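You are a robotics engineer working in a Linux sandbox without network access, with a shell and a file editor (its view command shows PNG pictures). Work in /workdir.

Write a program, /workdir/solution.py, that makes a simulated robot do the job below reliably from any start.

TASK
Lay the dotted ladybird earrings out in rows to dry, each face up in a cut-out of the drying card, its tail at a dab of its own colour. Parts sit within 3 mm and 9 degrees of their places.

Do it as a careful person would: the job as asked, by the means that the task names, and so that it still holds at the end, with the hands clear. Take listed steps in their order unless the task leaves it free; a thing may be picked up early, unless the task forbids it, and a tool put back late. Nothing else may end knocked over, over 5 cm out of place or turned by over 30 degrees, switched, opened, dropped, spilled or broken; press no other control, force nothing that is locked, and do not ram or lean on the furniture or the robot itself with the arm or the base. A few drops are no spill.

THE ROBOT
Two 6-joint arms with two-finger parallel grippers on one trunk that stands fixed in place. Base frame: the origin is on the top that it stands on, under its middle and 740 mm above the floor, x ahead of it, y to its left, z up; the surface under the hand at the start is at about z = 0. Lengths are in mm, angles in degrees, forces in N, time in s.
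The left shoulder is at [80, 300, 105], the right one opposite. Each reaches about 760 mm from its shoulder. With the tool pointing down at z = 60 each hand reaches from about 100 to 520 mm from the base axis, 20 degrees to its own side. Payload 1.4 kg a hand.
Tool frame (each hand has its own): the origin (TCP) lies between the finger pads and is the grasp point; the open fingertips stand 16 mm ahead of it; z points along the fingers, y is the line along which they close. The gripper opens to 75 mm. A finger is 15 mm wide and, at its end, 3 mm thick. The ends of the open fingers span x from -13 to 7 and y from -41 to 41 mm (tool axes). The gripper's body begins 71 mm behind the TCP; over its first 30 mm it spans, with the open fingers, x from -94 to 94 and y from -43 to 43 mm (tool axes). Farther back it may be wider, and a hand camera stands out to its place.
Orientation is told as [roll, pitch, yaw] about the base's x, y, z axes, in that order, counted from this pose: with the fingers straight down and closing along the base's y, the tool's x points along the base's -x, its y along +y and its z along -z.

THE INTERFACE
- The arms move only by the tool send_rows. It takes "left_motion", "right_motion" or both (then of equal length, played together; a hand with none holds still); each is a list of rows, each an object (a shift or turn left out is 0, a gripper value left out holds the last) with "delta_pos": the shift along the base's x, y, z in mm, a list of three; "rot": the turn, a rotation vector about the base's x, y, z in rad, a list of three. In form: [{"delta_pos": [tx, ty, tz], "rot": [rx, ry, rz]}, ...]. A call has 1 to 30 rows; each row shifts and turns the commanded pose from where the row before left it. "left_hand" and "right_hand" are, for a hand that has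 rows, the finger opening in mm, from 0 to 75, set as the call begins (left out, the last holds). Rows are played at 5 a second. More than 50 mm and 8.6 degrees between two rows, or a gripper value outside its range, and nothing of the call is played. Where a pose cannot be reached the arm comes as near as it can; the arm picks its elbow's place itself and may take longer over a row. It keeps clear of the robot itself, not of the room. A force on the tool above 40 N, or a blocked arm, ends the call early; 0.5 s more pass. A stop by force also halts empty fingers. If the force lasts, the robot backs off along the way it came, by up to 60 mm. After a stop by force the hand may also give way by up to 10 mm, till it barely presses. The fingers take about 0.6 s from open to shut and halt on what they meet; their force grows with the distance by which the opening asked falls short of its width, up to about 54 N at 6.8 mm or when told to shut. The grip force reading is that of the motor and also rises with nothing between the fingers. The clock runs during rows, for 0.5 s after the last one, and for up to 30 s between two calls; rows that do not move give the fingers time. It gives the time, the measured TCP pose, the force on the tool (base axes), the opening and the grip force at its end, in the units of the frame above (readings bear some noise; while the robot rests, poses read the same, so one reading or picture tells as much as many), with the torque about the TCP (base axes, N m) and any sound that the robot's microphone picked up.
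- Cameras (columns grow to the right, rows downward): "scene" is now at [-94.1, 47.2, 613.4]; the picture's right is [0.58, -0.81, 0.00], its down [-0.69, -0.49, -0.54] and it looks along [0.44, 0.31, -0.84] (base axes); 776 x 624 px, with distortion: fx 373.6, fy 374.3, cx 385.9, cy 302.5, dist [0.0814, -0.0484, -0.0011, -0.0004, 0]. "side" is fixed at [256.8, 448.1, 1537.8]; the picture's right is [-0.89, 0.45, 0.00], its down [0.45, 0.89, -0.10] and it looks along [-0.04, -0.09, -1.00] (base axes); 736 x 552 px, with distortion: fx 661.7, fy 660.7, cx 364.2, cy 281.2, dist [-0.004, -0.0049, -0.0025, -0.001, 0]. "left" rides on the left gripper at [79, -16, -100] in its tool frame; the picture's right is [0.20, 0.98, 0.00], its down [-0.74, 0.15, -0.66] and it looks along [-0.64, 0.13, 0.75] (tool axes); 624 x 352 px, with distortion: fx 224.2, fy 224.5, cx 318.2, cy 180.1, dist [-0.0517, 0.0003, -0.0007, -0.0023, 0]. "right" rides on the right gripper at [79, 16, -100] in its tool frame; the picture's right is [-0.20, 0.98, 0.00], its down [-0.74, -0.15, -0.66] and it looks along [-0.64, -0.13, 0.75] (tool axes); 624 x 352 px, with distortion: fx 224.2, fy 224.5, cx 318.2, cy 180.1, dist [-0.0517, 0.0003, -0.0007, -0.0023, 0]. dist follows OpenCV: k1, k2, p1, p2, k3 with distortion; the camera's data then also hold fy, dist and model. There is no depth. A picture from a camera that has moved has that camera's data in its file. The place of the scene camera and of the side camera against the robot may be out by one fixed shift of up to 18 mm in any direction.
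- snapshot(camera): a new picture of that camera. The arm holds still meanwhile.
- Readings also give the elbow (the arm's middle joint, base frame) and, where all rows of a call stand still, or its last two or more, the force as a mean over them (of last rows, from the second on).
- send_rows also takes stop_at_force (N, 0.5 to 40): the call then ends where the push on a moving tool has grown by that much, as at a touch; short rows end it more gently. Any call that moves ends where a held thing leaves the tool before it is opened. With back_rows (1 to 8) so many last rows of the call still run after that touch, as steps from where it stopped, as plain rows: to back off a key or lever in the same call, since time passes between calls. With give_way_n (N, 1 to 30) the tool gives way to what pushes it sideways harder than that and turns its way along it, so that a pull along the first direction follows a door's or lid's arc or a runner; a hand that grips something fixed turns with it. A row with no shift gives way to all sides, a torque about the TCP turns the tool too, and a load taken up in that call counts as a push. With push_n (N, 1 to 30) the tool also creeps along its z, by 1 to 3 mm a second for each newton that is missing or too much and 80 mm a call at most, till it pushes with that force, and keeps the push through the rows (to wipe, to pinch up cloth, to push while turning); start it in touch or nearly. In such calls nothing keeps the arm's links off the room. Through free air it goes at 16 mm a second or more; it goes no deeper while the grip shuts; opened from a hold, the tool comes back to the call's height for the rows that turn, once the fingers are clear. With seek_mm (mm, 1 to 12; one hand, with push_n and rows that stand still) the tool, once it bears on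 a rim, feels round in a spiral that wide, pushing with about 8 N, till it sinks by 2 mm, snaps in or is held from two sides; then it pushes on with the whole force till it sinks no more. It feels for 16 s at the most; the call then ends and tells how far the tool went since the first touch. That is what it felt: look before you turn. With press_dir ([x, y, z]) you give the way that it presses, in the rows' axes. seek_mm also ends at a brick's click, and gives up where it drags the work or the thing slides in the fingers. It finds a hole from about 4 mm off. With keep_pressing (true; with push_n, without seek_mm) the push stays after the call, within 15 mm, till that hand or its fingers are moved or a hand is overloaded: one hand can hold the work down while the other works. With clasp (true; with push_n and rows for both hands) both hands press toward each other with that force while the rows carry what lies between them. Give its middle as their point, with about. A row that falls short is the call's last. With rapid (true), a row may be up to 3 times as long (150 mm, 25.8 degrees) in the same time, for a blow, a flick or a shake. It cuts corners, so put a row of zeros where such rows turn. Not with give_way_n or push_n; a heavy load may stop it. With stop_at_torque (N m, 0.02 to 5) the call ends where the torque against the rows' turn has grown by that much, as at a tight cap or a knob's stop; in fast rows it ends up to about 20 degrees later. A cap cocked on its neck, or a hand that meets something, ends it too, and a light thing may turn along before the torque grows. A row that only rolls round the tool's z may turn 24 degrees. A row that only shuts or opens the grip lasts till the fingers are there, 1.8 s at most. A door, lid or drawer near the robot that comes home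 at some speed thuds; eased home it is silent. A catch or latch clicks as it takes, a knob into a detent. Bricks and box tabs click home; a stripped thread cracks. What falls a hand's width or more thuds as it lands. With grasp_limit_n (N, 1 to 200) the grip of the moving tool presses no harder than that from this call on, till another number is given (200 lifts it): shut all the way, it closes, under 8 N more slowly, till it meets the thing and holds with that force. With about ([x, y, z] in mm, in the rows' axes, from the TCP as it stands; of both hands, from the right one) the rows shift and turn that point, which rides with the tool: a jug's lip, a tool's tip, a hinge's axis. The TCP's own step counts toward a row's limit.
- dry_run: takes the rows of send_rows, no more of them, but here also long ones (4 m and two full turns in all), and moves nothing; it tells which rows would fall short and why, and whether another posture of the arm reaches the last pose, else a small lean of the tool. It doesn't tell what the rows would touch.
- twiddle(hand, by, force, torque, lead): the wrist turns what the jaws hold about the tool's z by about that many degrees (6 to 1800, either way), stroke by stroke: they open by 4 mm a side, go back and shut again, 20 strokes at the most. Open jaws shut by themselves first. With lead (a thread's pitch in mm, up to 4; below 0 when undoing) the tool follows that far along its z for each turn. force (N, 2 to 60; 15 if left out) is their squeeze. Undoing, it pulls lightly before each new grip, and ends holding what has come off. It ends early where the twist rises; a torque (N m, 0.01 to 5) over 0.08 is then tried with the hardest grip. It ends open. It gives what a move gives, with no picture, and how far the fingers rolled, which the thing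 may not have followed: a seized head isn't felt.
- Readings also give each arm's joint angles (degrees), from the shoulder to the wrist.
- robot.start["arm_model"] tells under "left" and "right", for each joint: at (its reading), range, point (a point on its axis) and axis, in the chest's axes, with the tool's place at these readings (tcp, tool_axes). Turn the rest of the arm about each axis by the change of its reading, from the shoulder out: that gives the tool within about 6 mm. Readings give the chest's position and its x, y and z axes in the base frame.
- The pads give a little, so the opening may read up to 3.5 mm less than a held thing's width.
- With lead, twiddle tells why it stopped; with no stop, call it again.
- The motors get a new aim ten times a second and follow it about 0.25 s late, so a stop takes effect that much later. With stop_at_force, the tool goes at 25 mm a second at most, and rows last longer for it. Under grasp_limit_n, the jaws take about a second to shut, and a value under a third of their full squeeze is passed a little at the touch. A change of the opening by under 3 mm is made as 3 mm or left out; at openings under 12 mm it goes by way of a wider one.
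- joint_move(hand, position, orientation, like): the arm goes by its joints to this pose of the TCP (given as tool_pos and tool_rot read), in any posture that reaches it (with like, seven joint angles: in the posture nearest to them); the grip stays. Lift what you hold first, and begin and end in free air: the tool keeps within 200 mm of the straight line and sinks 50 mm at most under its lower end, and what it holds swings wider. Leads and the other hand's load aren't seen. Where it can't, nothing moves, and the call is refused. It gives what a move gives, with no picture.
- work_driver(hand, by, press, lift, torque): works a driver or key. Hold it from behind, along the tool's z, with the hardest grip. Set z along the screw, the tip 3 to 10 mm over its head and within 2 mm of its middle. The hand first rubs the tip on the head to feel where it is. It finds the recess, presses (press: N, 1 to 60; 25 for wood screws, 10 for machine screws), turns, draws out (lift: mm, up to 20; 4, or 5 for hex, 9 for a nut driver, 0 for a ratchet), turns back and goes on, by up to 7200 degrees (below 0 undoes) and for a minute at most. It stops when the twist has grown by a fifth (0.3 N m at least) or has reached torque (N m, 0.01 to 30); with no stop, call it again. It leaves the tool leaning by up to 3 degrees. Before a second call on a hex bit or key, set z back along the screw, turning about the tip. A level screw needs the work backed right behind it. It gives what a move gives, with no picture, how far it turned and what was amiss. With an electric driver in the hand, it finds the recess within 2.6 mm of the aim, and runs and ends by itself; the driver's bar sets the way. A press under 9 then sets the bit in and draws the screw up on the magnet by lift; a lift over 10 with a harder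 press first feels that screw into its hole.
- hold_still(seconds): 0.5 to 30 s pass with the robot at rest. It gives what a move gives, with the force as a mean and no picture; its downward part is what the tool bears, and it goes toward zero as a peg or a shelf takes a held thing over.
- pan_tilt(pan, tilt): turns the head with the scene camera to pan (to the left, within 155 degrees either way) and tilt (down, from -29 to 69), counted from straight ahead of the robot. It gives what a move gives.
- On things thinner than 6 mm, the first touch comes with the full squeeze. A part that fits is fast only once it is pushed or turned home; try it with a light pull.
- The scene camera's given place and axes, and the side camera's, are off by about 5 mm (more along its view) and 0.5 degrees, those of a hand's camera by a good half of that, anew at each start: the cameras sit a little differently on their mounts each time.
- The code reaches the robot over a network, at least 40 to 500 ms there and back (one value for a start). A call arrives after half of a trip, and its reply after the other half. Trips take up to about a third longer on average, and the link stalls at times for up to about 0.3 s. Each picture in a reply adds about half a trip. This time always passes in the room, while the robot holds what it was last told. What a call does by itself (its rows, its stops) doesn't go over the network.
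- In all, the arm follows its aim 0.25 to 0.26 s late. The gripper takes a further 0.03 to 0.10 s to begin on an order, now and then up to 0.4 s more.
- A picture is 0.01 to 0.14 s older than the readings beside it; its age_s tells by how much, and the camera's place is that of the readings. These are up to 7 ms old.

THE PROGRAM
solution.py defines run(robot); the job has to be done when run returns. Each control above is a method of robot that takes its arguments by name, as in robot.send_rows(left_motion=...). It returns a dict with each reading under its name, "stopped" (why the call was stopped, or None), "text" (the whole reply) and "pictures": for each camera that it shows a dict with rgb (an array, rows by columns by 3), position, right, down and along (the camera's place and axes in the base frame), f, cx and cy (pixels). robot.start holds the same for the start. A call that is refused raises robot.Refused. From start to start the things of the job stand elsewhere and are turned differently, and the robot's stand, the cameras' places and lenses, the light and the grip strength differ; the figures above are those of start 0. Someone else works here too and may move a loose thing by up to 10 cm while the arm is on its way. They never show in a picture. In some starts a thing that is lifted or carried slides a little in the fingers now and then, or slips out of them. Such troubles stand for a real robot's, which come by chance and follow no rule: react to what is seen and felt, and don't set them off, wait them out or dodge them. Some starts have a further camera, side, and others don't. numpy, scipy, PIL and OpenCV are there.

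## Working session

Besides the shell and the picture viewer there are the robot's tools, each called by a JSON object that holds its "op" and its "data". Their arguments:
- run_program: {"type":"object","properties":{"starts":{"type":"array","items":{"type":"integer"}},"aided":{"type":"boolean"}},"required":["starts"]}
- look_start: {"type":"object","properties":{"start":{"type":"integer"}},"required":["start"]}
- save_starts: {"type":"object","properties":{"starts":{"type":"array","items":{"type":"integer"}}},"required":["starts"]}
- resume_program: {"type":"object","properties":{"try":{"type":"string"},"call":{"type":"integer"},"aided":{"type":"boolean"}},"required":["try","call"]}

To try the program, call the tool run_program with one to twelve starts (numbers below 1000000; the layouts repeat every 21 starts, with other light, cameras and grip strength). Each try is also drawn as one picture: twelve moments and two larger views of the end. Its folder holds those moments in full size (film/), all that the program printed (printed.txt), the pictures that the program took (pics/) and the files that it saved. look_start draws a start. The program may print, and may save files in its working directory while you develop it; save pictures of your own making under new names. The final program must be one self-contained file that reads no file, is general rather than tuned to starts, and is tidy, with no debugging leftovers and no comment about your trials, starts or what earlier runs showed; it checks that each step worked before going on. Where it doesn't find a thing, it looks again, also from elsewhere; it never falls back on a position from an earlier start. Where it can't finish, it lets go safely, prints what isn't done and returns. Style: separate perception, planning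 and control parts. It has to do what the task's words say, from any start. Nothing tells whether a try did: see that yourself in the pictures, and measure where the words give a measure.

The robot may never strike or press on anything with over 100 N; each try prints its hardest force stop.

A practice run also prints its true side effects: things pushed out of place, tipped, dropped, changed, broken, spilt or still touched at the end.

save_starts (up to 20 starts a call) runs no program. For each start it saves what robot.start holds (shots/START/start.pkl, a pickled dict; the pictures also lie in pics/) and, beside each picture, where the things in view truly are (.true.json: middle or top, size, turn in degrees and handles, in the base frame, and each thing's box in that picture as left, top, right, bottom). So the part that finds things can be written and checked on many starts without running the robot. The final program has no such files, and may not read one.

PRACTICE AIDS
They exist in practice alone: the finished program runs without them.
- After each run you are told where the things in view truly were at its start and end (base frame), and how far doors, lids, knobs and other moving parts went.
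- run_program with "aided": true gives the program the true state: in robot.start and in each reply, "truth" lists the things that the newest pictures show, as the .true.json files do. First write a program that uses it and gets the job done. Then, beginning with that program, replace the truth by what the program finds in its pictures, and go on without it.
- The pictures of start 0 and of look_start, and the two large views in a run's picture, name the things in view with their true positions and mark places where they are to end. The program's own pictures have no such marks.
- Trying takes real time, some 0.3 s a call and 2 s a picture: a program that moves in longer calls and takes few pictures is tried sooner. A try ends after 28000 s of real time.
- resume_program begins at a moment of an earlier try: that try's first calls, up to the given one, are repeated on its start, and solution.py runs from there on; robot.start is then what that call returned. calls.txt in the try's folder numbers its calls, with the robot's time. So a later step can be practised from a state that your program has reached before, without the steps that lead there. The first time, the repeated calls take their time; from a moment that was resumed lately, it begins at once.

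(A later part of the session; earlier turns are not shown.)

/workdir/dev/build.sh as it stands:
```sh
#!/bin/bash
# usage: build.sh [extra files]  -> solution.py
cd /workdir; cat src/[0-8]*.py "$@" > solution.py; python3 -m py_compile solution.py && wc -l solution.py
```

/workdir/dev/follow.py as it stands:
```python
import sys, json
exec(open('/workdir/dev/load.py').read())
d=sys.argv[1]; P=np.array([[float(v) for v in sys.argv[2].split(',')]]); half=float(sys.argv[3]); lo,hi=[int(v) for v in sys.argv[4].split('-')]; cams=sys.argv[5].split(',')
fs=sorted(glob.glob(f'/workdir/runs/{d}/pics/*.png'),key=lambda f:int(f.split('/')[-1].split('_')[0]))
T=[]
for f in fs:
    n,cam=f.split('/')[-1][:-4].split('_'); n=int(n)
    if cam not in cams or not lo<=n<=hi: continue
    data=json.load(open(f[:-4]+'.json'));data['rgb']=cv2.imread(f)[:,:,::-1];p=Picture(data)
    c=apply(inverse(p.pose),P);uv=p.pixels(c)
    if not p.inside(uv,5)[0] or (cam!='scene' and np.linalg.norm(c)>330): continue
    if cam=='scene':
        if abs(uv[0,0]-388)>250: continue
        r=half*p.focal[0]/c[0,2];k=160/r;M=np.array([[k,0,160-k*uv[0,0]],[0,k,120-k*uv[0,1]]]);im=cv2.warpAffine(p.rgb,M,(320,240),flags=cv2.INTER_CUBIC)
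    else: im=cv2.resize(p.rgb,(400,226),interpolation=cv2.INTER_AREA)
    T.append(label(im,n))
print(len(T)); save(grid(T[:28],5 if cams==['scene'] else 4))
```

{"op": "run_program", "data": {"starts": [182,30,161,9], "aided": true}}

```text
start 182: the program ran to its end; ended at 343 s after 189 calls; force stops 0; side effects: none; picture: runs/035_start182/film.png
truly, at the start (base frame, mm): drying card middle [270.0, 351.0, 6.0], turned -90.0 degrees; red ladybird earring middle [275.0, 141.0, 5.0], turned -153.0 degrees; red ladybird earring middle [24.0, 157.0, 5.0], turned -141.0 degrees; yellow ladybird earring middle [198.0, 769.0, 5.0], turned -142.0 degrees; yellow ladybird earring middle [145.0, 623.0, 5.0], turned 153.0 degrees; green ladybird earring middle [104.0, 176.0, 5.0], turned 79.0 degrees; green ladybird earring middle [293.0, 696.0, 5.0], turned -106.0 degrees; white ladybird earring middle [449.0, 129.0, 5.0], turned -68.0 degrees; white ladybird earring middle [510.0, 705.0, 5.0], turned -70.0 degrees; green ladybird earring middle [413.0, 21.0, 5.0], turned -118.0 degrees; green ladybird earring middle [68.0, 476.0, 5.0], turned -144.0 degrees; white ladybird earring middle [446.0, 84.0, 5.0], turned -94.0 degrees; white ladybird earring middle [231.0, 565.0, 5.0], turned -156.0 degrees; red ladybird earring middle [281.0, 43.0, 5.0], turned 154.0 degrees; red ladybird earring middle [358.0, 156.0, 5.0], turned -123.0 degrees; yellow ladybird earring middle [378.0, 599.0, 5.0], turned -148.0 degrees
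truly, at the end (base frame, mm): drying card middle [270.0, 351.0, 6.0], turned -90.0 degrees; red ladybird earring middle [275.0, 141.0, 5.0], turned -153.0 degrees; red ladybird earring middle [24.0, 157.0, 5.0], turned -141.0 degrees; yellow ladybird earring middle [202.0, 766.0, 5.0], turned -138.0 degrees; yellow ladybird earring middle [145.0, 623.0, 5.0], turned 153.0 degrees; green ladybird earring middle [104.0, 176.0, 5.0], turned 79.0 degrees; green ladybird earring middle [290.0, 697.0, 5.0], turned -104.0 degrees; white ladybird earring middle [449.0, 129.0, 5.0], turned -68.0 degrees; white ladybird earring middle [528.0, 758.0, 5.0], turned -69.0 degrees; green ladybird earring middle [413.0, 21.0, 5.0], turned -118.0 degrees; green ladybird earring middle [68.0, 476.0, 5.0], turned -144.0 degrees; white ladybird earring middle [446.0, 84.0, 5.0], turned -94.0 degrees; white ladybird earring middle [231.0, 565.0, 5.0], turned -156.0 degrees; red ladybird earring middle [281.0, 43.0, 5.0], turned 154.0 degrees; red ladybird earring middle [358.0, 156.0, 5.0], turned -123.0 degrees; yellow ladybird earring middle [374.0, 602.0, 5.0], turned -146.0 degrees
held white(515 756 0 17°)c h0 opening 16.5 [1.97 0.85]
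held yellow(190 779 0 -54°)c h0 opening 17.7 [-2.54  1.48]
held green(277 704 0 -17°)c h0 opening 16.2 [0.45 0.42]
held yellow(367 614 0 -59°)c h0 opening 16.2 [3.21 1.03]
calls 189 pics 37 real 255 s cpu 14 {'pick': 4, 'drag': 0, 'seat': 0, 'put_down': 4, 'empty_hand': 0, 'search': 0, 'calibrate': 1}

start 30: the program ran to its end; ended at 353 s after 161 calls; force stops 0; side effects: none; picture: runs/035_start30/film.png
truly, at the start (base frame, mm): drying card middle [223.0, 306.0, 6.0], turned -93.0 degrees; red ladybird earring middle [167.0, 77.0, 5.0], turned -150.0 degrees; red ladybird earring middle [84.0, -10.0, 5.0], turned -105.0 degrees; yellow ladybird earring middle [319.0, 649.0, 5.0], turned -115.0 degrees; yellow ladybird earring middle [15.0, 439.0, 5.0], turned 41.0 degrees; green ladybird earring middle [59.0, 141.0, 5.0], turned 56.0 degrees; green ladybird earring middle [186.0, 609.0, 5.0], turned -164.0 degrees; white ladybird earring middle [348.0, 168.0, 5.0], turned 178.0 degrees; white ladybird earring middle [265.0, 640.0, 5.0], turned 168.0 degrees; green ladybird earring middle [457.0, -41.0, 5.0], turned -102.0 degrees; green ladybird earring middle [55.0, 511.0, 5.0], turned -2.0 degrees; white ladybird earring middle [229.0, 69.0, 5.0], turned -42.0 degrees; white ladybird earring middle [298.0, 506.0, 5.0], turned -39.0 degrees; red ladybird earring middle [215.0, -41.0, 5.0], turned -93.0 degrees; red ladybird earring middle [336.0, 79.0, 5.0], turned -107.0 degrees; yellow ladybird earring middle [355.0, 325.0, 5.0], turned -52.0 degrees
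truly, at the end (base frame, mm): drying card middle [223.0, 306.0, 6.0], turned -93.0 degrees; red ladybird earring middle [167.0, 77.0, 5.0], turned -150.0 degrees; red ladybird earring middle [84.0, -10.0, 5.0], turned -105.0 degrees; yellow ladybird earring middle [323.0, 647.0, 5.0], turned -115.0 degrees; yellow ladybird earring middle [15.0, 439.0, 5.0], turned 41.0 degrees; green ladybird earring middle [59.0, 141.0, 5.0], turned 56.0 degrees; green ladybird earring middle [186.0, 609.0, 5.0], turned -164.0 degrees; white ladybird earring middle [348.0, 168.0, 5.0], turned 178.0 degrees; white ladybird earring middle [267.0, 638.0, 5.0], turned 167.0 degrees; green ladybird earring middle [451.0, -43.0, 5.0], turned -100.0 degrees; green ladybird earring middle [55.0, 511.0, 5.0], turned -2.0 degrees; white ladybird earring middle [229.0, 69.0, 5.0], turned -42.0 degrees; white ladybird earring middle [298.0, 506.0, 5.0], turned -39.0 degrees; red ladybird earring middle [215.0, -41.0, 5.0], turned -93.0 degrees; red ladybird earring middle [336.0, 79.0, 5.0], turned -107.0 degrees; yellow ladybird earring middle [355.0, 325.0, 5.0], turned -52.0 degrees
held green(433 -51 0 -12°)c h0 opening 16.4 [2.86 0.15]
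held yellow(310 639 0 -26°)c h0 opening 16.4 [-3.16  0.88]
held white(264 636 0 -102°)c h0 opening 16.4 [ 0.03 -0.39]
calls 161 pics 31 real 249 s cpu 14 {'pick': 3, 'drag': 0, 'seat': 0, 'put_down': 3, 'empty_hand': 0, 'search': 0, 'calibrate': 1}

start 161: the program ran to its end; ended at 476 s after 230 calls; force stops 0; side effects: none; picture: runs/035_start161/film.png
truly, at the start (base frame, mm): drying card middle [270.0, 351.0, 6.0], turned -90.0 degrees; red ladybird earring middle [275.0, 141.0, 5.0], turned -153.0 degrees; red ladybird earring middle [24.0, 157.0, 5.0], turned -141.0 degrees; yellow ladybird earring middle [198.0, 769.0, 5.0], turned -142.0 degrees; yellow ladybird earring middle [145.0, 623.0, 5.0], turned 153.0 degrees; green ladybird earring middle [104.0, 176.0, 5.0], turned 79.0 degrees; green ladybird earring middle [293.0, 696.0, 5.0], turned -106.0 degrees; white ladybird earring middle [449.0, 129.0, 5.0], turned -68.0 degrees; white ladybird earring middle [510.0, 705.0, 5.0], turned -70.0 degrees; green ladybird earring middle [413.0, 21.0, 5.0], turned -118.0 degrees; green ladybird earring middle [68.0, 476.0, 5.0], turned -144.0 degrees; white ladybird earring middle [446.0, 84.0, 5.0], turned -94.0 degrees; white ladybird earring middle [231.0, 565.0, 5.0], turned -156.0 degrees; red ladybird earring middle [281.0, 43.0, 5.0], turned 154.0 degrees; red ladybird earring middle [358.0, 156.0, 5.0], turned -123.0 degrees; yellow ladybird earring middle [378.0, 599.0, 5.0], turned -148.0 degrees
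truly, at the end (base frame, mm): drying card middle [270.0, 351.0, 6.0], turned -90.0 degrees; red ladybird earring middle [275.0, 141.0, 5.0], turned -153.0 degrees; red ladybird earring middle [24.0, 157.0, 5.0], turned -141.0 degrees; yellow ladybird earring middle [200.0, 767.0, 5.0], turned -138.0 degrees; yellow ladybird earring middle [145.0, 623.0, 5.0], turned 153.0 degrees; green ladybird earring middle [104.0, 176.0, 5.0], turned 79.0 degrees; green ladybird earring middle [292.0, 695.0, 5.0], turned -105.0 degrees; white ladybird earring middle [449.0, 129.0, 5.0], turned -68.0 degrees; white ladybird earring middle [508.0, 704.0, 5.0], turned -69.0 degrees; green ladybird earring middle [413.0, 21.0, 5.0], turned -118.0 degrees; green ladybird earring middle [68.0, 476.0, 5.0], turned -144.0 degrees; white ladybird earring middle [446.0, 84.0, 5.0], turned -94.0 degrees; white ladybird earring middle [231.0, 565.0, 5.0], turned -156.0 degrees; red ladybird earring middle [281.0, 43.0, 5.0], turned 154.0 degrees; red ladybird earring middle [358.0, 156.0, 5.0], turned -123.0 degrees; yellow ladybird earring middle [375.0, 601.0, 5.0], turned -146.0 degrees
held white(494 698 0 19°)c h0 opening 16.4 [-0.23 -0.03]
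held yellow(188 777 0 -55°)c h0 opening 17.8 [-3.63  2.77]
held green(279 697 0 -17°)c h0 opening 16.3 [0.66 0.33]
held yellow(365 606 0 -59°)c h0 opening 16.3 [2.3 0.7]
calls 230 pics 51 real 337 s cpu 28 {'pick': 4, 'drag': 0, 'seat': 0, 'put_down': 4, 'empty_hand': 0, 'search': 0, 'calibrate': 2}

start 9: the program ran to its end; ended at 271 s after 140 calls; force stops 0; side effects: none; picture: runs/035_start9/film.png
truly, at the start (base frame, mm): drying card middle [223.0, 306.0, 6.0], turned -93.0 degrees; red ladybird earring middle [167.0, 77.0, 5.0], turned -150.0 degrees; red ladybird earring middle [84.0, -10.0, 5.0], turned -105.0 degrees; yellow ladybird earring middle [319.0, 649.0, 5.0], turned -115.0 degrees; yellow ladybird earring middle [15.0, 439.0, 5.0], turned 41.0 degrees; green ladybird earring middle [59.0, 141.0, 5.0], turned 56.0 degrees; green ladybird earring middle [186.0, 609.0, 5.0], turned -164.0 degrees; white ladybird earring middle [348.0, 168.0, 5.0], turned 178.0 degrees; white ladybird earring middle [265.0, 640.0, 5.0], turned 168.0 degrees; green ladybird earring middle [457.0, -41.0, 5.0], turned -102.0 degrees; green ladybird earring middle [55.0, 511.0, 5.0], turned -2.0 degrees; white ladybird earring middle [229.0, 69.0, 5.0], turned -42.0 degrees; white ladybird earring middle [298.0, 506.0, 5.0], turned -39.0 degrees; red ladybird earring middle [215.0, -41.0, 5.0], turned -93.0 degrees; red ladybird earring middle [336.0, 79.0, 5.0], turned -107.0 degrees; yellow ladybird earring middle [355.0, 325.0, 5.0], turned -52.0 degrees
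truly, at the end (base frame, mm): drying card middle [223.0, 306.0, 6.0], turned -93.0 degrees; red ladybird earring middle [167.0, 77.0, 5.0], turned -150.0 degrees; red ladybird earring middle [84.0, -10.0, 5.0], turned -105.0 degrees; yellow ladybird earring middle [319.0, 648.0, 5.0], turned -115.0 degrees; yellow ladybird earring middle [15.0, 439.0, 5.0], turned 41.0 degrees; green ladybird earring middle [59.0, 141.0, 5.0], turned 56.0 degrees; green ladybird earring middle [186.0, 609.0, 5.0], turned -164.0 degrees; white ladybird earring middle [348.0, 168.0, 5.0], turned 178.0 degrees; white ladybird earring middle [267.0, 642.0, 5.0], turned 167.0 degrees; green ladybird earring middle [454.0, -40.0, 5.0], turned -99.0 degrees; green ladybird earring middle [55.0, 511.0, 5.0], turned -2.0 degrees; white ladybird earring middle [229.0, 69.0, 5.0], turned -42.0 degrees; white ladybird earring middle [298.0, 506.0, 5.0], turned -39.0 degrees; red ladybird earring middle [215.0, -41.0, 5.0], turned -93.0 degrees; red ladybird earring middle [336.0, 79.0, 5.0], turned -107.0 degrees; yellow ladybird earring middle [355.0, 325.0, 5.0], turned -52.0 degrees
held green(444 -24 0 -11°)c h0 opening 16.4 [4.86 0.24]
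held yellow(300 666 0 -25°)c h0 opening 16.4 [-1.45  0.27]
held white(259 663 0 -101°)c h0 opening 16.0 [-3.35 -0.33]
calls 140 pics 29 real 197 s cpu 14 {'pick': 3, 'drag': 0, 'seat': 0, 'put_down': 3, 'empty_hand': 0, 'search': 0, 'calibrate': 1}
```

```bash
cd /workdir; cut -c1-230 runs/035_start182/trace.txt | sed -n 1,40p; grep -h "come_down\| pick \|transfer" runs/03[45]*/trace.txt | cut -c1-130; python3 dev/follow.py 035_start182 520,730,5 130 0-140 left
```

```text
   8 p  0    24s  survey [pic]
   8 p  0    24s   look_round
  14 p  3    28s   card (266 356 10 -1°) dabs rryyggwwggwwrryy walls [832.5 830. ] loose 16 w500,705 g400,32 g112,180 r345,168 g282,705 r282,60 r15,172 y150,640 r268,158 y200,632 w432,88 w228,582 y190,785 w435,130 y370,615 g60,492
  14 p  3    28s  calibrate left
  50 p 14    92s   cal [0.31 0.98 1.28 0.42 0.53 0.99 0.57 0.55 0.61 0.65 1.17] [-0.02  0.05 -0.39 -0.3   0.3  -0.14 -1.37 -0.09 -0.18 -0.69  0.08  0.17  0.44 -0.3   0.03  0.36  0.01 -0.53  0.46 -0.63  0.08 -1.04 -0.98  0.49  1.06
  50 p 14    92s   survey
  54 p 14   106s    look_round
  60 p 17   112s    card (266 356 10 -1°) dabs rryyggwwggwwrryy walls [832.5 830. ] loose 16 w500,705 g400,32 g112,180 r345,168 g282,705 r282,60 r15,172 y150,640 r268,158 y200,632 w432,88 w228,582 y190,785 w435,130 y370,615 g60,49
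  62 p 17   121s  inspect white(500 705 0 0°) h0
  66 p 18   129s   find_earring -> True white(497 705 0 20°)c h0 0.2s
  66 p 18   129s  transfer -> T[left g(13,-38) cost 20.7 slot None spot False]
  70 p 19   138s  find_earring -> True white(516 755 0 16°)c h0 0.3s
  70 p 19   138s  transfer -> T[left g(13,-45) cost 24.2 slot None spot False]
  73 p 20   144s  find_earring -> True white(515 756 0 17°)c h0 0.2s
  73 p 20   144s  pick left white(515 756 0 17°)c h0 (-8 -2 16 -167°)
  76 p 20   149s   settle 1 [-0.48  0.11  3.47  0.17  0.1   0.14] [ 0.66  0.05  0.59  0.31 -0.22  0.11]
  79 p 20   154s   come_down (515 756 0 17°) felt -4.8 miss [-1.13 -0.62]
  84 p 21   159s   settle 1 [ 0.05  0.3   4.54  0.31 -0.19  0.22] [ 1.1   0.8   1.43  0.26 -0.41  0.23]
  86 p 21   162s   come_down (523 762 -5 17°) felt -0.4 miss [-0.03 -0.3 ]
  90 p 23   167s   held change [ 1.76  0.8  -0.    0.   -0.   -2.17]
  90 p 23   167s  put_down left white(515 756 0 17°)c h0 (515 756 0 17°)
  99 p 23   185s  inspect yellow(190 785 0 0°) h0
 102 p 24   191s   find_earring -> True yellow(190 783 0 -53°)c h0 0.2s
 102 p 24   191s  transfer -> T[left g(141,-45) cost 26.1 slot None spot False]
 106 p 25   199s  find_earring -> True yellow(190 779 0 -54°)c h0 0.2s
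 106 p 25   199s  pick left yellow(190 779 0 -54°)c h0 (6 -5 16 -39°)
 108 p 25   202s   settle 0 [ 0.32 -0.11 -2.34 -0.08 -0.28  0.16] [ 0.32 -0.11 -2.34 -0.08 -0.28  0.16]
 111 p 25   207s   come_down (190 779 0 -54°) felt -2.1 miss [-0.13 -0.69]
 115 p 26   210s   settle 0 [-0.08 -0.72 -1.08  0.19 -0.07 -0.12] [-0.08 -0.72 -1.08  0.19 -0.07 -0.12]
 117 p 26   213s   come_down (189 783 -2 -54°) felt -0.2 miss [0.22 0.97]
 121 p 28   218s   held change [-2.92  1.79 -0.    0.   -0.   -7.24]
 121 p 28   218s  put_down left yellow(190 779 0 -54°)c h0 (190 779 0 -54°)
 130 p 28   236s  inspect green(282 705 0 0°) h0
 133 p 29   242s   find_earring -> True green(279 704 0 -16°)c h0 0.2s
 133 p 29   242s  transfer -> T[left g(13,-38) cost 13.5 slot None spot False]
 136 p 30   247s  find_earring -> True green(277 704 0 -17°)c h0 0.2s
 136 p 30   247s  pick left green(277 704 0 -17°)c h0 (-6 -1 16 -167°)
 138 p 30   250s   settle 0 [ 0.01  1.28  0.44  0.18 -0.02  0.15] [ 0.01  1.28  0.44  0.18 -0.02  0.15]
 141 p 30   255s   come_down (277 704 0 -17°) felt -1.8 miss [-0.6  -0.11]
 145 p 31   259s   settle 0 [-0.81  0.27  0.52  0.09 -0.04  0.09] [-0.81  0.27  0.52  0.09 -0.04  0.09]
  66 p 18   134s  transfer -> T[left g(13,-38) cost 21.4 slot None spot False]
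  69 p 19   141s  pick left white(488 702 0 19°)c h0 (-6 -1 16 -167°)
  78 p 19   156s   come_down (488 702 0 19°) felt -6.4 miss [ 0.95 -0.32]
  86 p 20   166s   come_down (494 708 -6 19°) felt 0.0 miss [-0.06 -0.54]
 179 p 44   367s  transfer -> T[left g(141,-45) cost 26.3 slot None spot False]
 182 p 45   374s  pick left yellow(188 779 0 -54°)c h0 (6 -5 16 -39°)
 187 p 45   383s   come_down (188 779 0 -54°) felt -2.3 miss [0.28 0.3 ]
 193 p 46   390s   come_down (187 784 -2 -54°) felt -0.1 miss [-1.07  0.54]
 209 p 49   419s  transfer -> T[left g(13,-38) cost 13.7 slot None spot False]
 212 p 50   424s  pick left green(276 706 0 -17°)c h0 (-6 -1 16 -167°)
 217 p 50   432s   come_down (276 706 0 -17°) felt -2.2 miss [0.08 2.5 ]
 223 p 51   440s   come_down (280 705 -2 -17°) felt -0.1 miss [-1.74  1.05]
 240 p 54   472s  transfer -> T[left g(13,-38) cost 13.3 slot None spot False]
 244 p 55   481s  pick left yellow(366 618 0 -58°)c h0 (-6 -1 16 -167°)
 249 p 55   490s   come_down (366 618 0 -58°) felt -2.4 miss [ 1.03 -0.75]
  65 p 18   136s  transfer -> T[left g(13,-38) cost 22.0 slot None spot False]
  69 p 19   145s  pick left white(494 698 0 19°)c h0 (-6 -1 16 -167°)
  75 p 19   155s   come_down (494 698 0 19°) felt -0.2 miss [0.45 0.45]
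 159 p 40   339s  transfer -> T[left g(141,-45) cost 26.7 slot None spot False]
 162 p 41   346s  pick left yellow(188 777 0 -55°)c h0 (6 -5 16 -39°)
 166 p 41   353s   come_down (188 777 0 -55°) felt -0.2 miss [0.81 0.1 ]
 181 p 44   381s  transfer -> T[left g(13,-38) cost 13.6 slot None spot False]
 184 p 45   386s  pick left green(279 697 0 -17°)c h0 (-6 -1 16 -167°)
 191 p 45   396s   come_down (279 697 0 -17°) felt -0.1 miss [ 0.61 -1.08]
 206 p 48   426s  transfer -> T[left g(13,-38) cost 13.0 slot None spot False]
 210 p 49   435s  pick left yellow(365 606 0 -59°)c h0 (-6 -1 16 -167°)
 214 p 49   442s   come_down (365 606 0 -59°) felt 0.1 miss [ 0.08 -0.42]
  66 p 18   129s  transfer -> T[left g(13,-38) cost 20.7 slot None spot False]
  70 p 19   138s  transfer -> T[left g(13,-45) cost 24.2 slot None spot False]
  73 p 20   144s  pick left white(515 756 0 17°)c h0 (-8 -2 16 -167°)
  79 p 20   154s   come_down (515 756 0 17°) felt -4.8 miss [-1.13 -0.62]
  86 p 21   162s   come_down (523 762 -5 17°) felt -0.4 miss [-0.03 -0.3 ]
 102 p 24   191s  transfer -> T[left g(141,-45) cost 26.1 slot None spot False]
 106 p 25   199s  pick left yellow(190 779 0 -54°)c h0 (6 -5 16 -39°)
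 111 p 25   207s   come_down (190 779 0 -54°) felt -2.1 miss [-0.13 -0.69]
 117 p 26   213s   come_down (189 783 -2 -54°) felt -0.2 miss [0.22 0.97]
 133 p 29   242s  transfer -> T[left g(13,-38) cost 13.5 slot None spot False]
 136 p 30   247s  pick left green(277 704 0 -17°)c h0 (-6 -1 16 -167°)
 141 p 30   255s   come_down (277 704 0 -17°) felt -1.8 miss [-0.6  -0.11]
 147 p 31   262s   come_down (280 704 -2 -17°) felt 0.2 miss [1.18 0.41]
 163 p 34   291s  transfer -> T[left g(13,-38) cost 13.3 slot None spot False]
 167 p 35   300s  pick left yellow(367 614 0 -59°)c h0 (-6 -1 16 -167°)
 172 p 35   309s   come_down (367 614 0 -59°) felt -1.8 miss [ 1.12 -1.32]
  66 p 18   159s  transfer -> T[left g(-0,-38) cost 12.0 slot None spot False]
  70 p 19   169s  pick left green(433 -51 0 -12°)c h0 (-6 0 16 180°)
  79 p 19   186s   come_down (433 -51 0 -12°) felt -3.1 miss [ 0.45 -1.11]
  85 p 20   195s   come_down (439 -51 -3 -12°) felt -0.2 miss [-0.7  -0.36]
 102 p 23   233s  transfer -> T[left g(167,-38) cost 11.6 slot None spot False]
 106 p 24   243s  pick left yellow(310 639 0 -26°)c h0 (6 -1 16 -13°)
 113 p 24   256s   come_down (310 639 0 -26°) felt -2.8 miss [-2.34 -2.05]
 130 p 27   290s  transfer -> T[left g(180,-38) cost 10.1 slot None spot False]
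 133 p 28   297s  pick left white(264 636 0 -102°)c h0 (6 -0 16 -0°)
 138 p 28   308s   come_down (264 636 0 -102°) felt -2.6 miss [ 0.15 -0.89]
 144 p 29   316s   come_down (265 640 -3 -102°) felt 0.0 miss [-0.82 -0.88]
  67 p 18   139s  transfer -> T[left g(-0,-38) cost 12.6 slot None spot False]
  71 p 19   148s  pick left green(444 -24 0 -11°)c h0 (-6 0 16 180°)
  77 p 19   158s   come_down (444 -24 0 -11°) felt -0.7 miss [-1.23  0.02]
  93 p 22   186s  transfer -> T[left g(167,-38) cost 11.8 slot None spot False]
  97 p 23   195s  pick left yellow(300 666 0 -25°)c h0 (6 -1 16 -13°)
 101 p 23   201s   come_down (300 666 0 -25°) felt 0.2 miss [-0.25 -0.43]
 117 p 26   228s  transfer -> T[left g(180,-38) cost 10.3 slot None spot False]
 120 p 27   234s  pick left white(259 663 0 -101°)c h0 (6 -0 16 -0°)
 124 p 27   241s   come_down (259 663 0 -101°) felt -0.3 miss [ 0.93 -0.76]
6
```

View /workdir/dev/a.png

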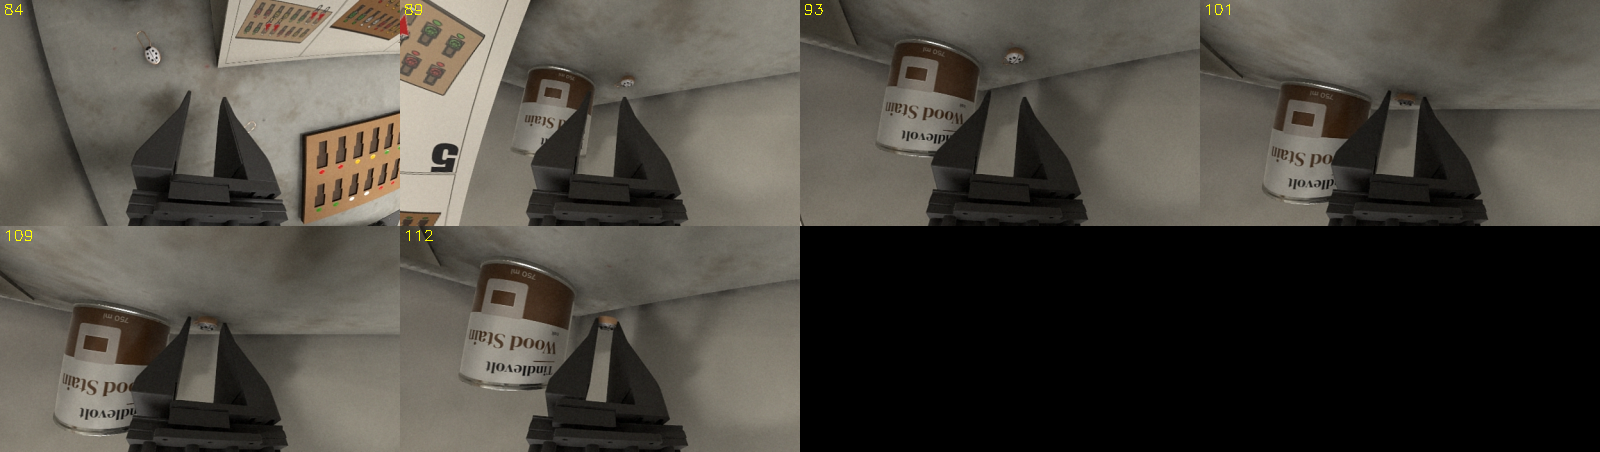

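```bash
cd /workdir; dev/build.sh; python3 dev/lint.py; awk 'length>120' solution.py | wc -l; diff dev/old/solution_v11.py solution.py
```

```text
2228 solution.py
unused run 2220
[('route', 42), ('pick', 31)]
no doc ['EarringFit', '__init__', '__init__', '__init__', 'hidden', '__init__', 'hidden', '__init__', '__init__', '__init__', 'park', 'carry_out', 'judge', 'aim']
['    def reopen(self, slot):', '            self.scene.reopen(slot)', '                scene.reopen(other)']
0
1997c1997,2001
<         """Close the fingers on the earring below them and lift it."""
---
>         """Close the fingers on the earring below them and lift it.
> 
>         Where the resting hand can't make the earring out, it lies on the line of sight from above,
>         at the height at which the table is felt.
>         """
1999c2003,2004
<         for play in (3.0, 4.0):
---
>         toward_camera = np.r_[-sight_slope(arm.tool @ arm.model.mount, place[:3, 3] + DOME_MIDDLE), 1.0]
>         for play in (3.0, 3.0, 4.0):
2001c2006
<             place = raised(place, self.come_down(arm, aim, grasp))
---
>             felt = self.come_down(arm, aim, grasp)
2003,2006c2008,2010
<             fit = fit_lying(picture, place, earring.colour, 5, rad([-8, -4, 0, 4, 8]))
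<             if fit is not None:
<                 place = picture.pose @ fit.seen
<             elif place[2, 3] > earring.place[2, 3] + 5:
---
>             fit = fit_lying(picture, raised(place, felt), earring.colour, 5, rad([-8, -4, 0, 4, 8]))
>             place = picture.pose @ fit.seen if fit else pose(place=felt * toward_camera) @ place
>             if fit is None and place[2, 3] > earring.place[2, 3] + 5:
```

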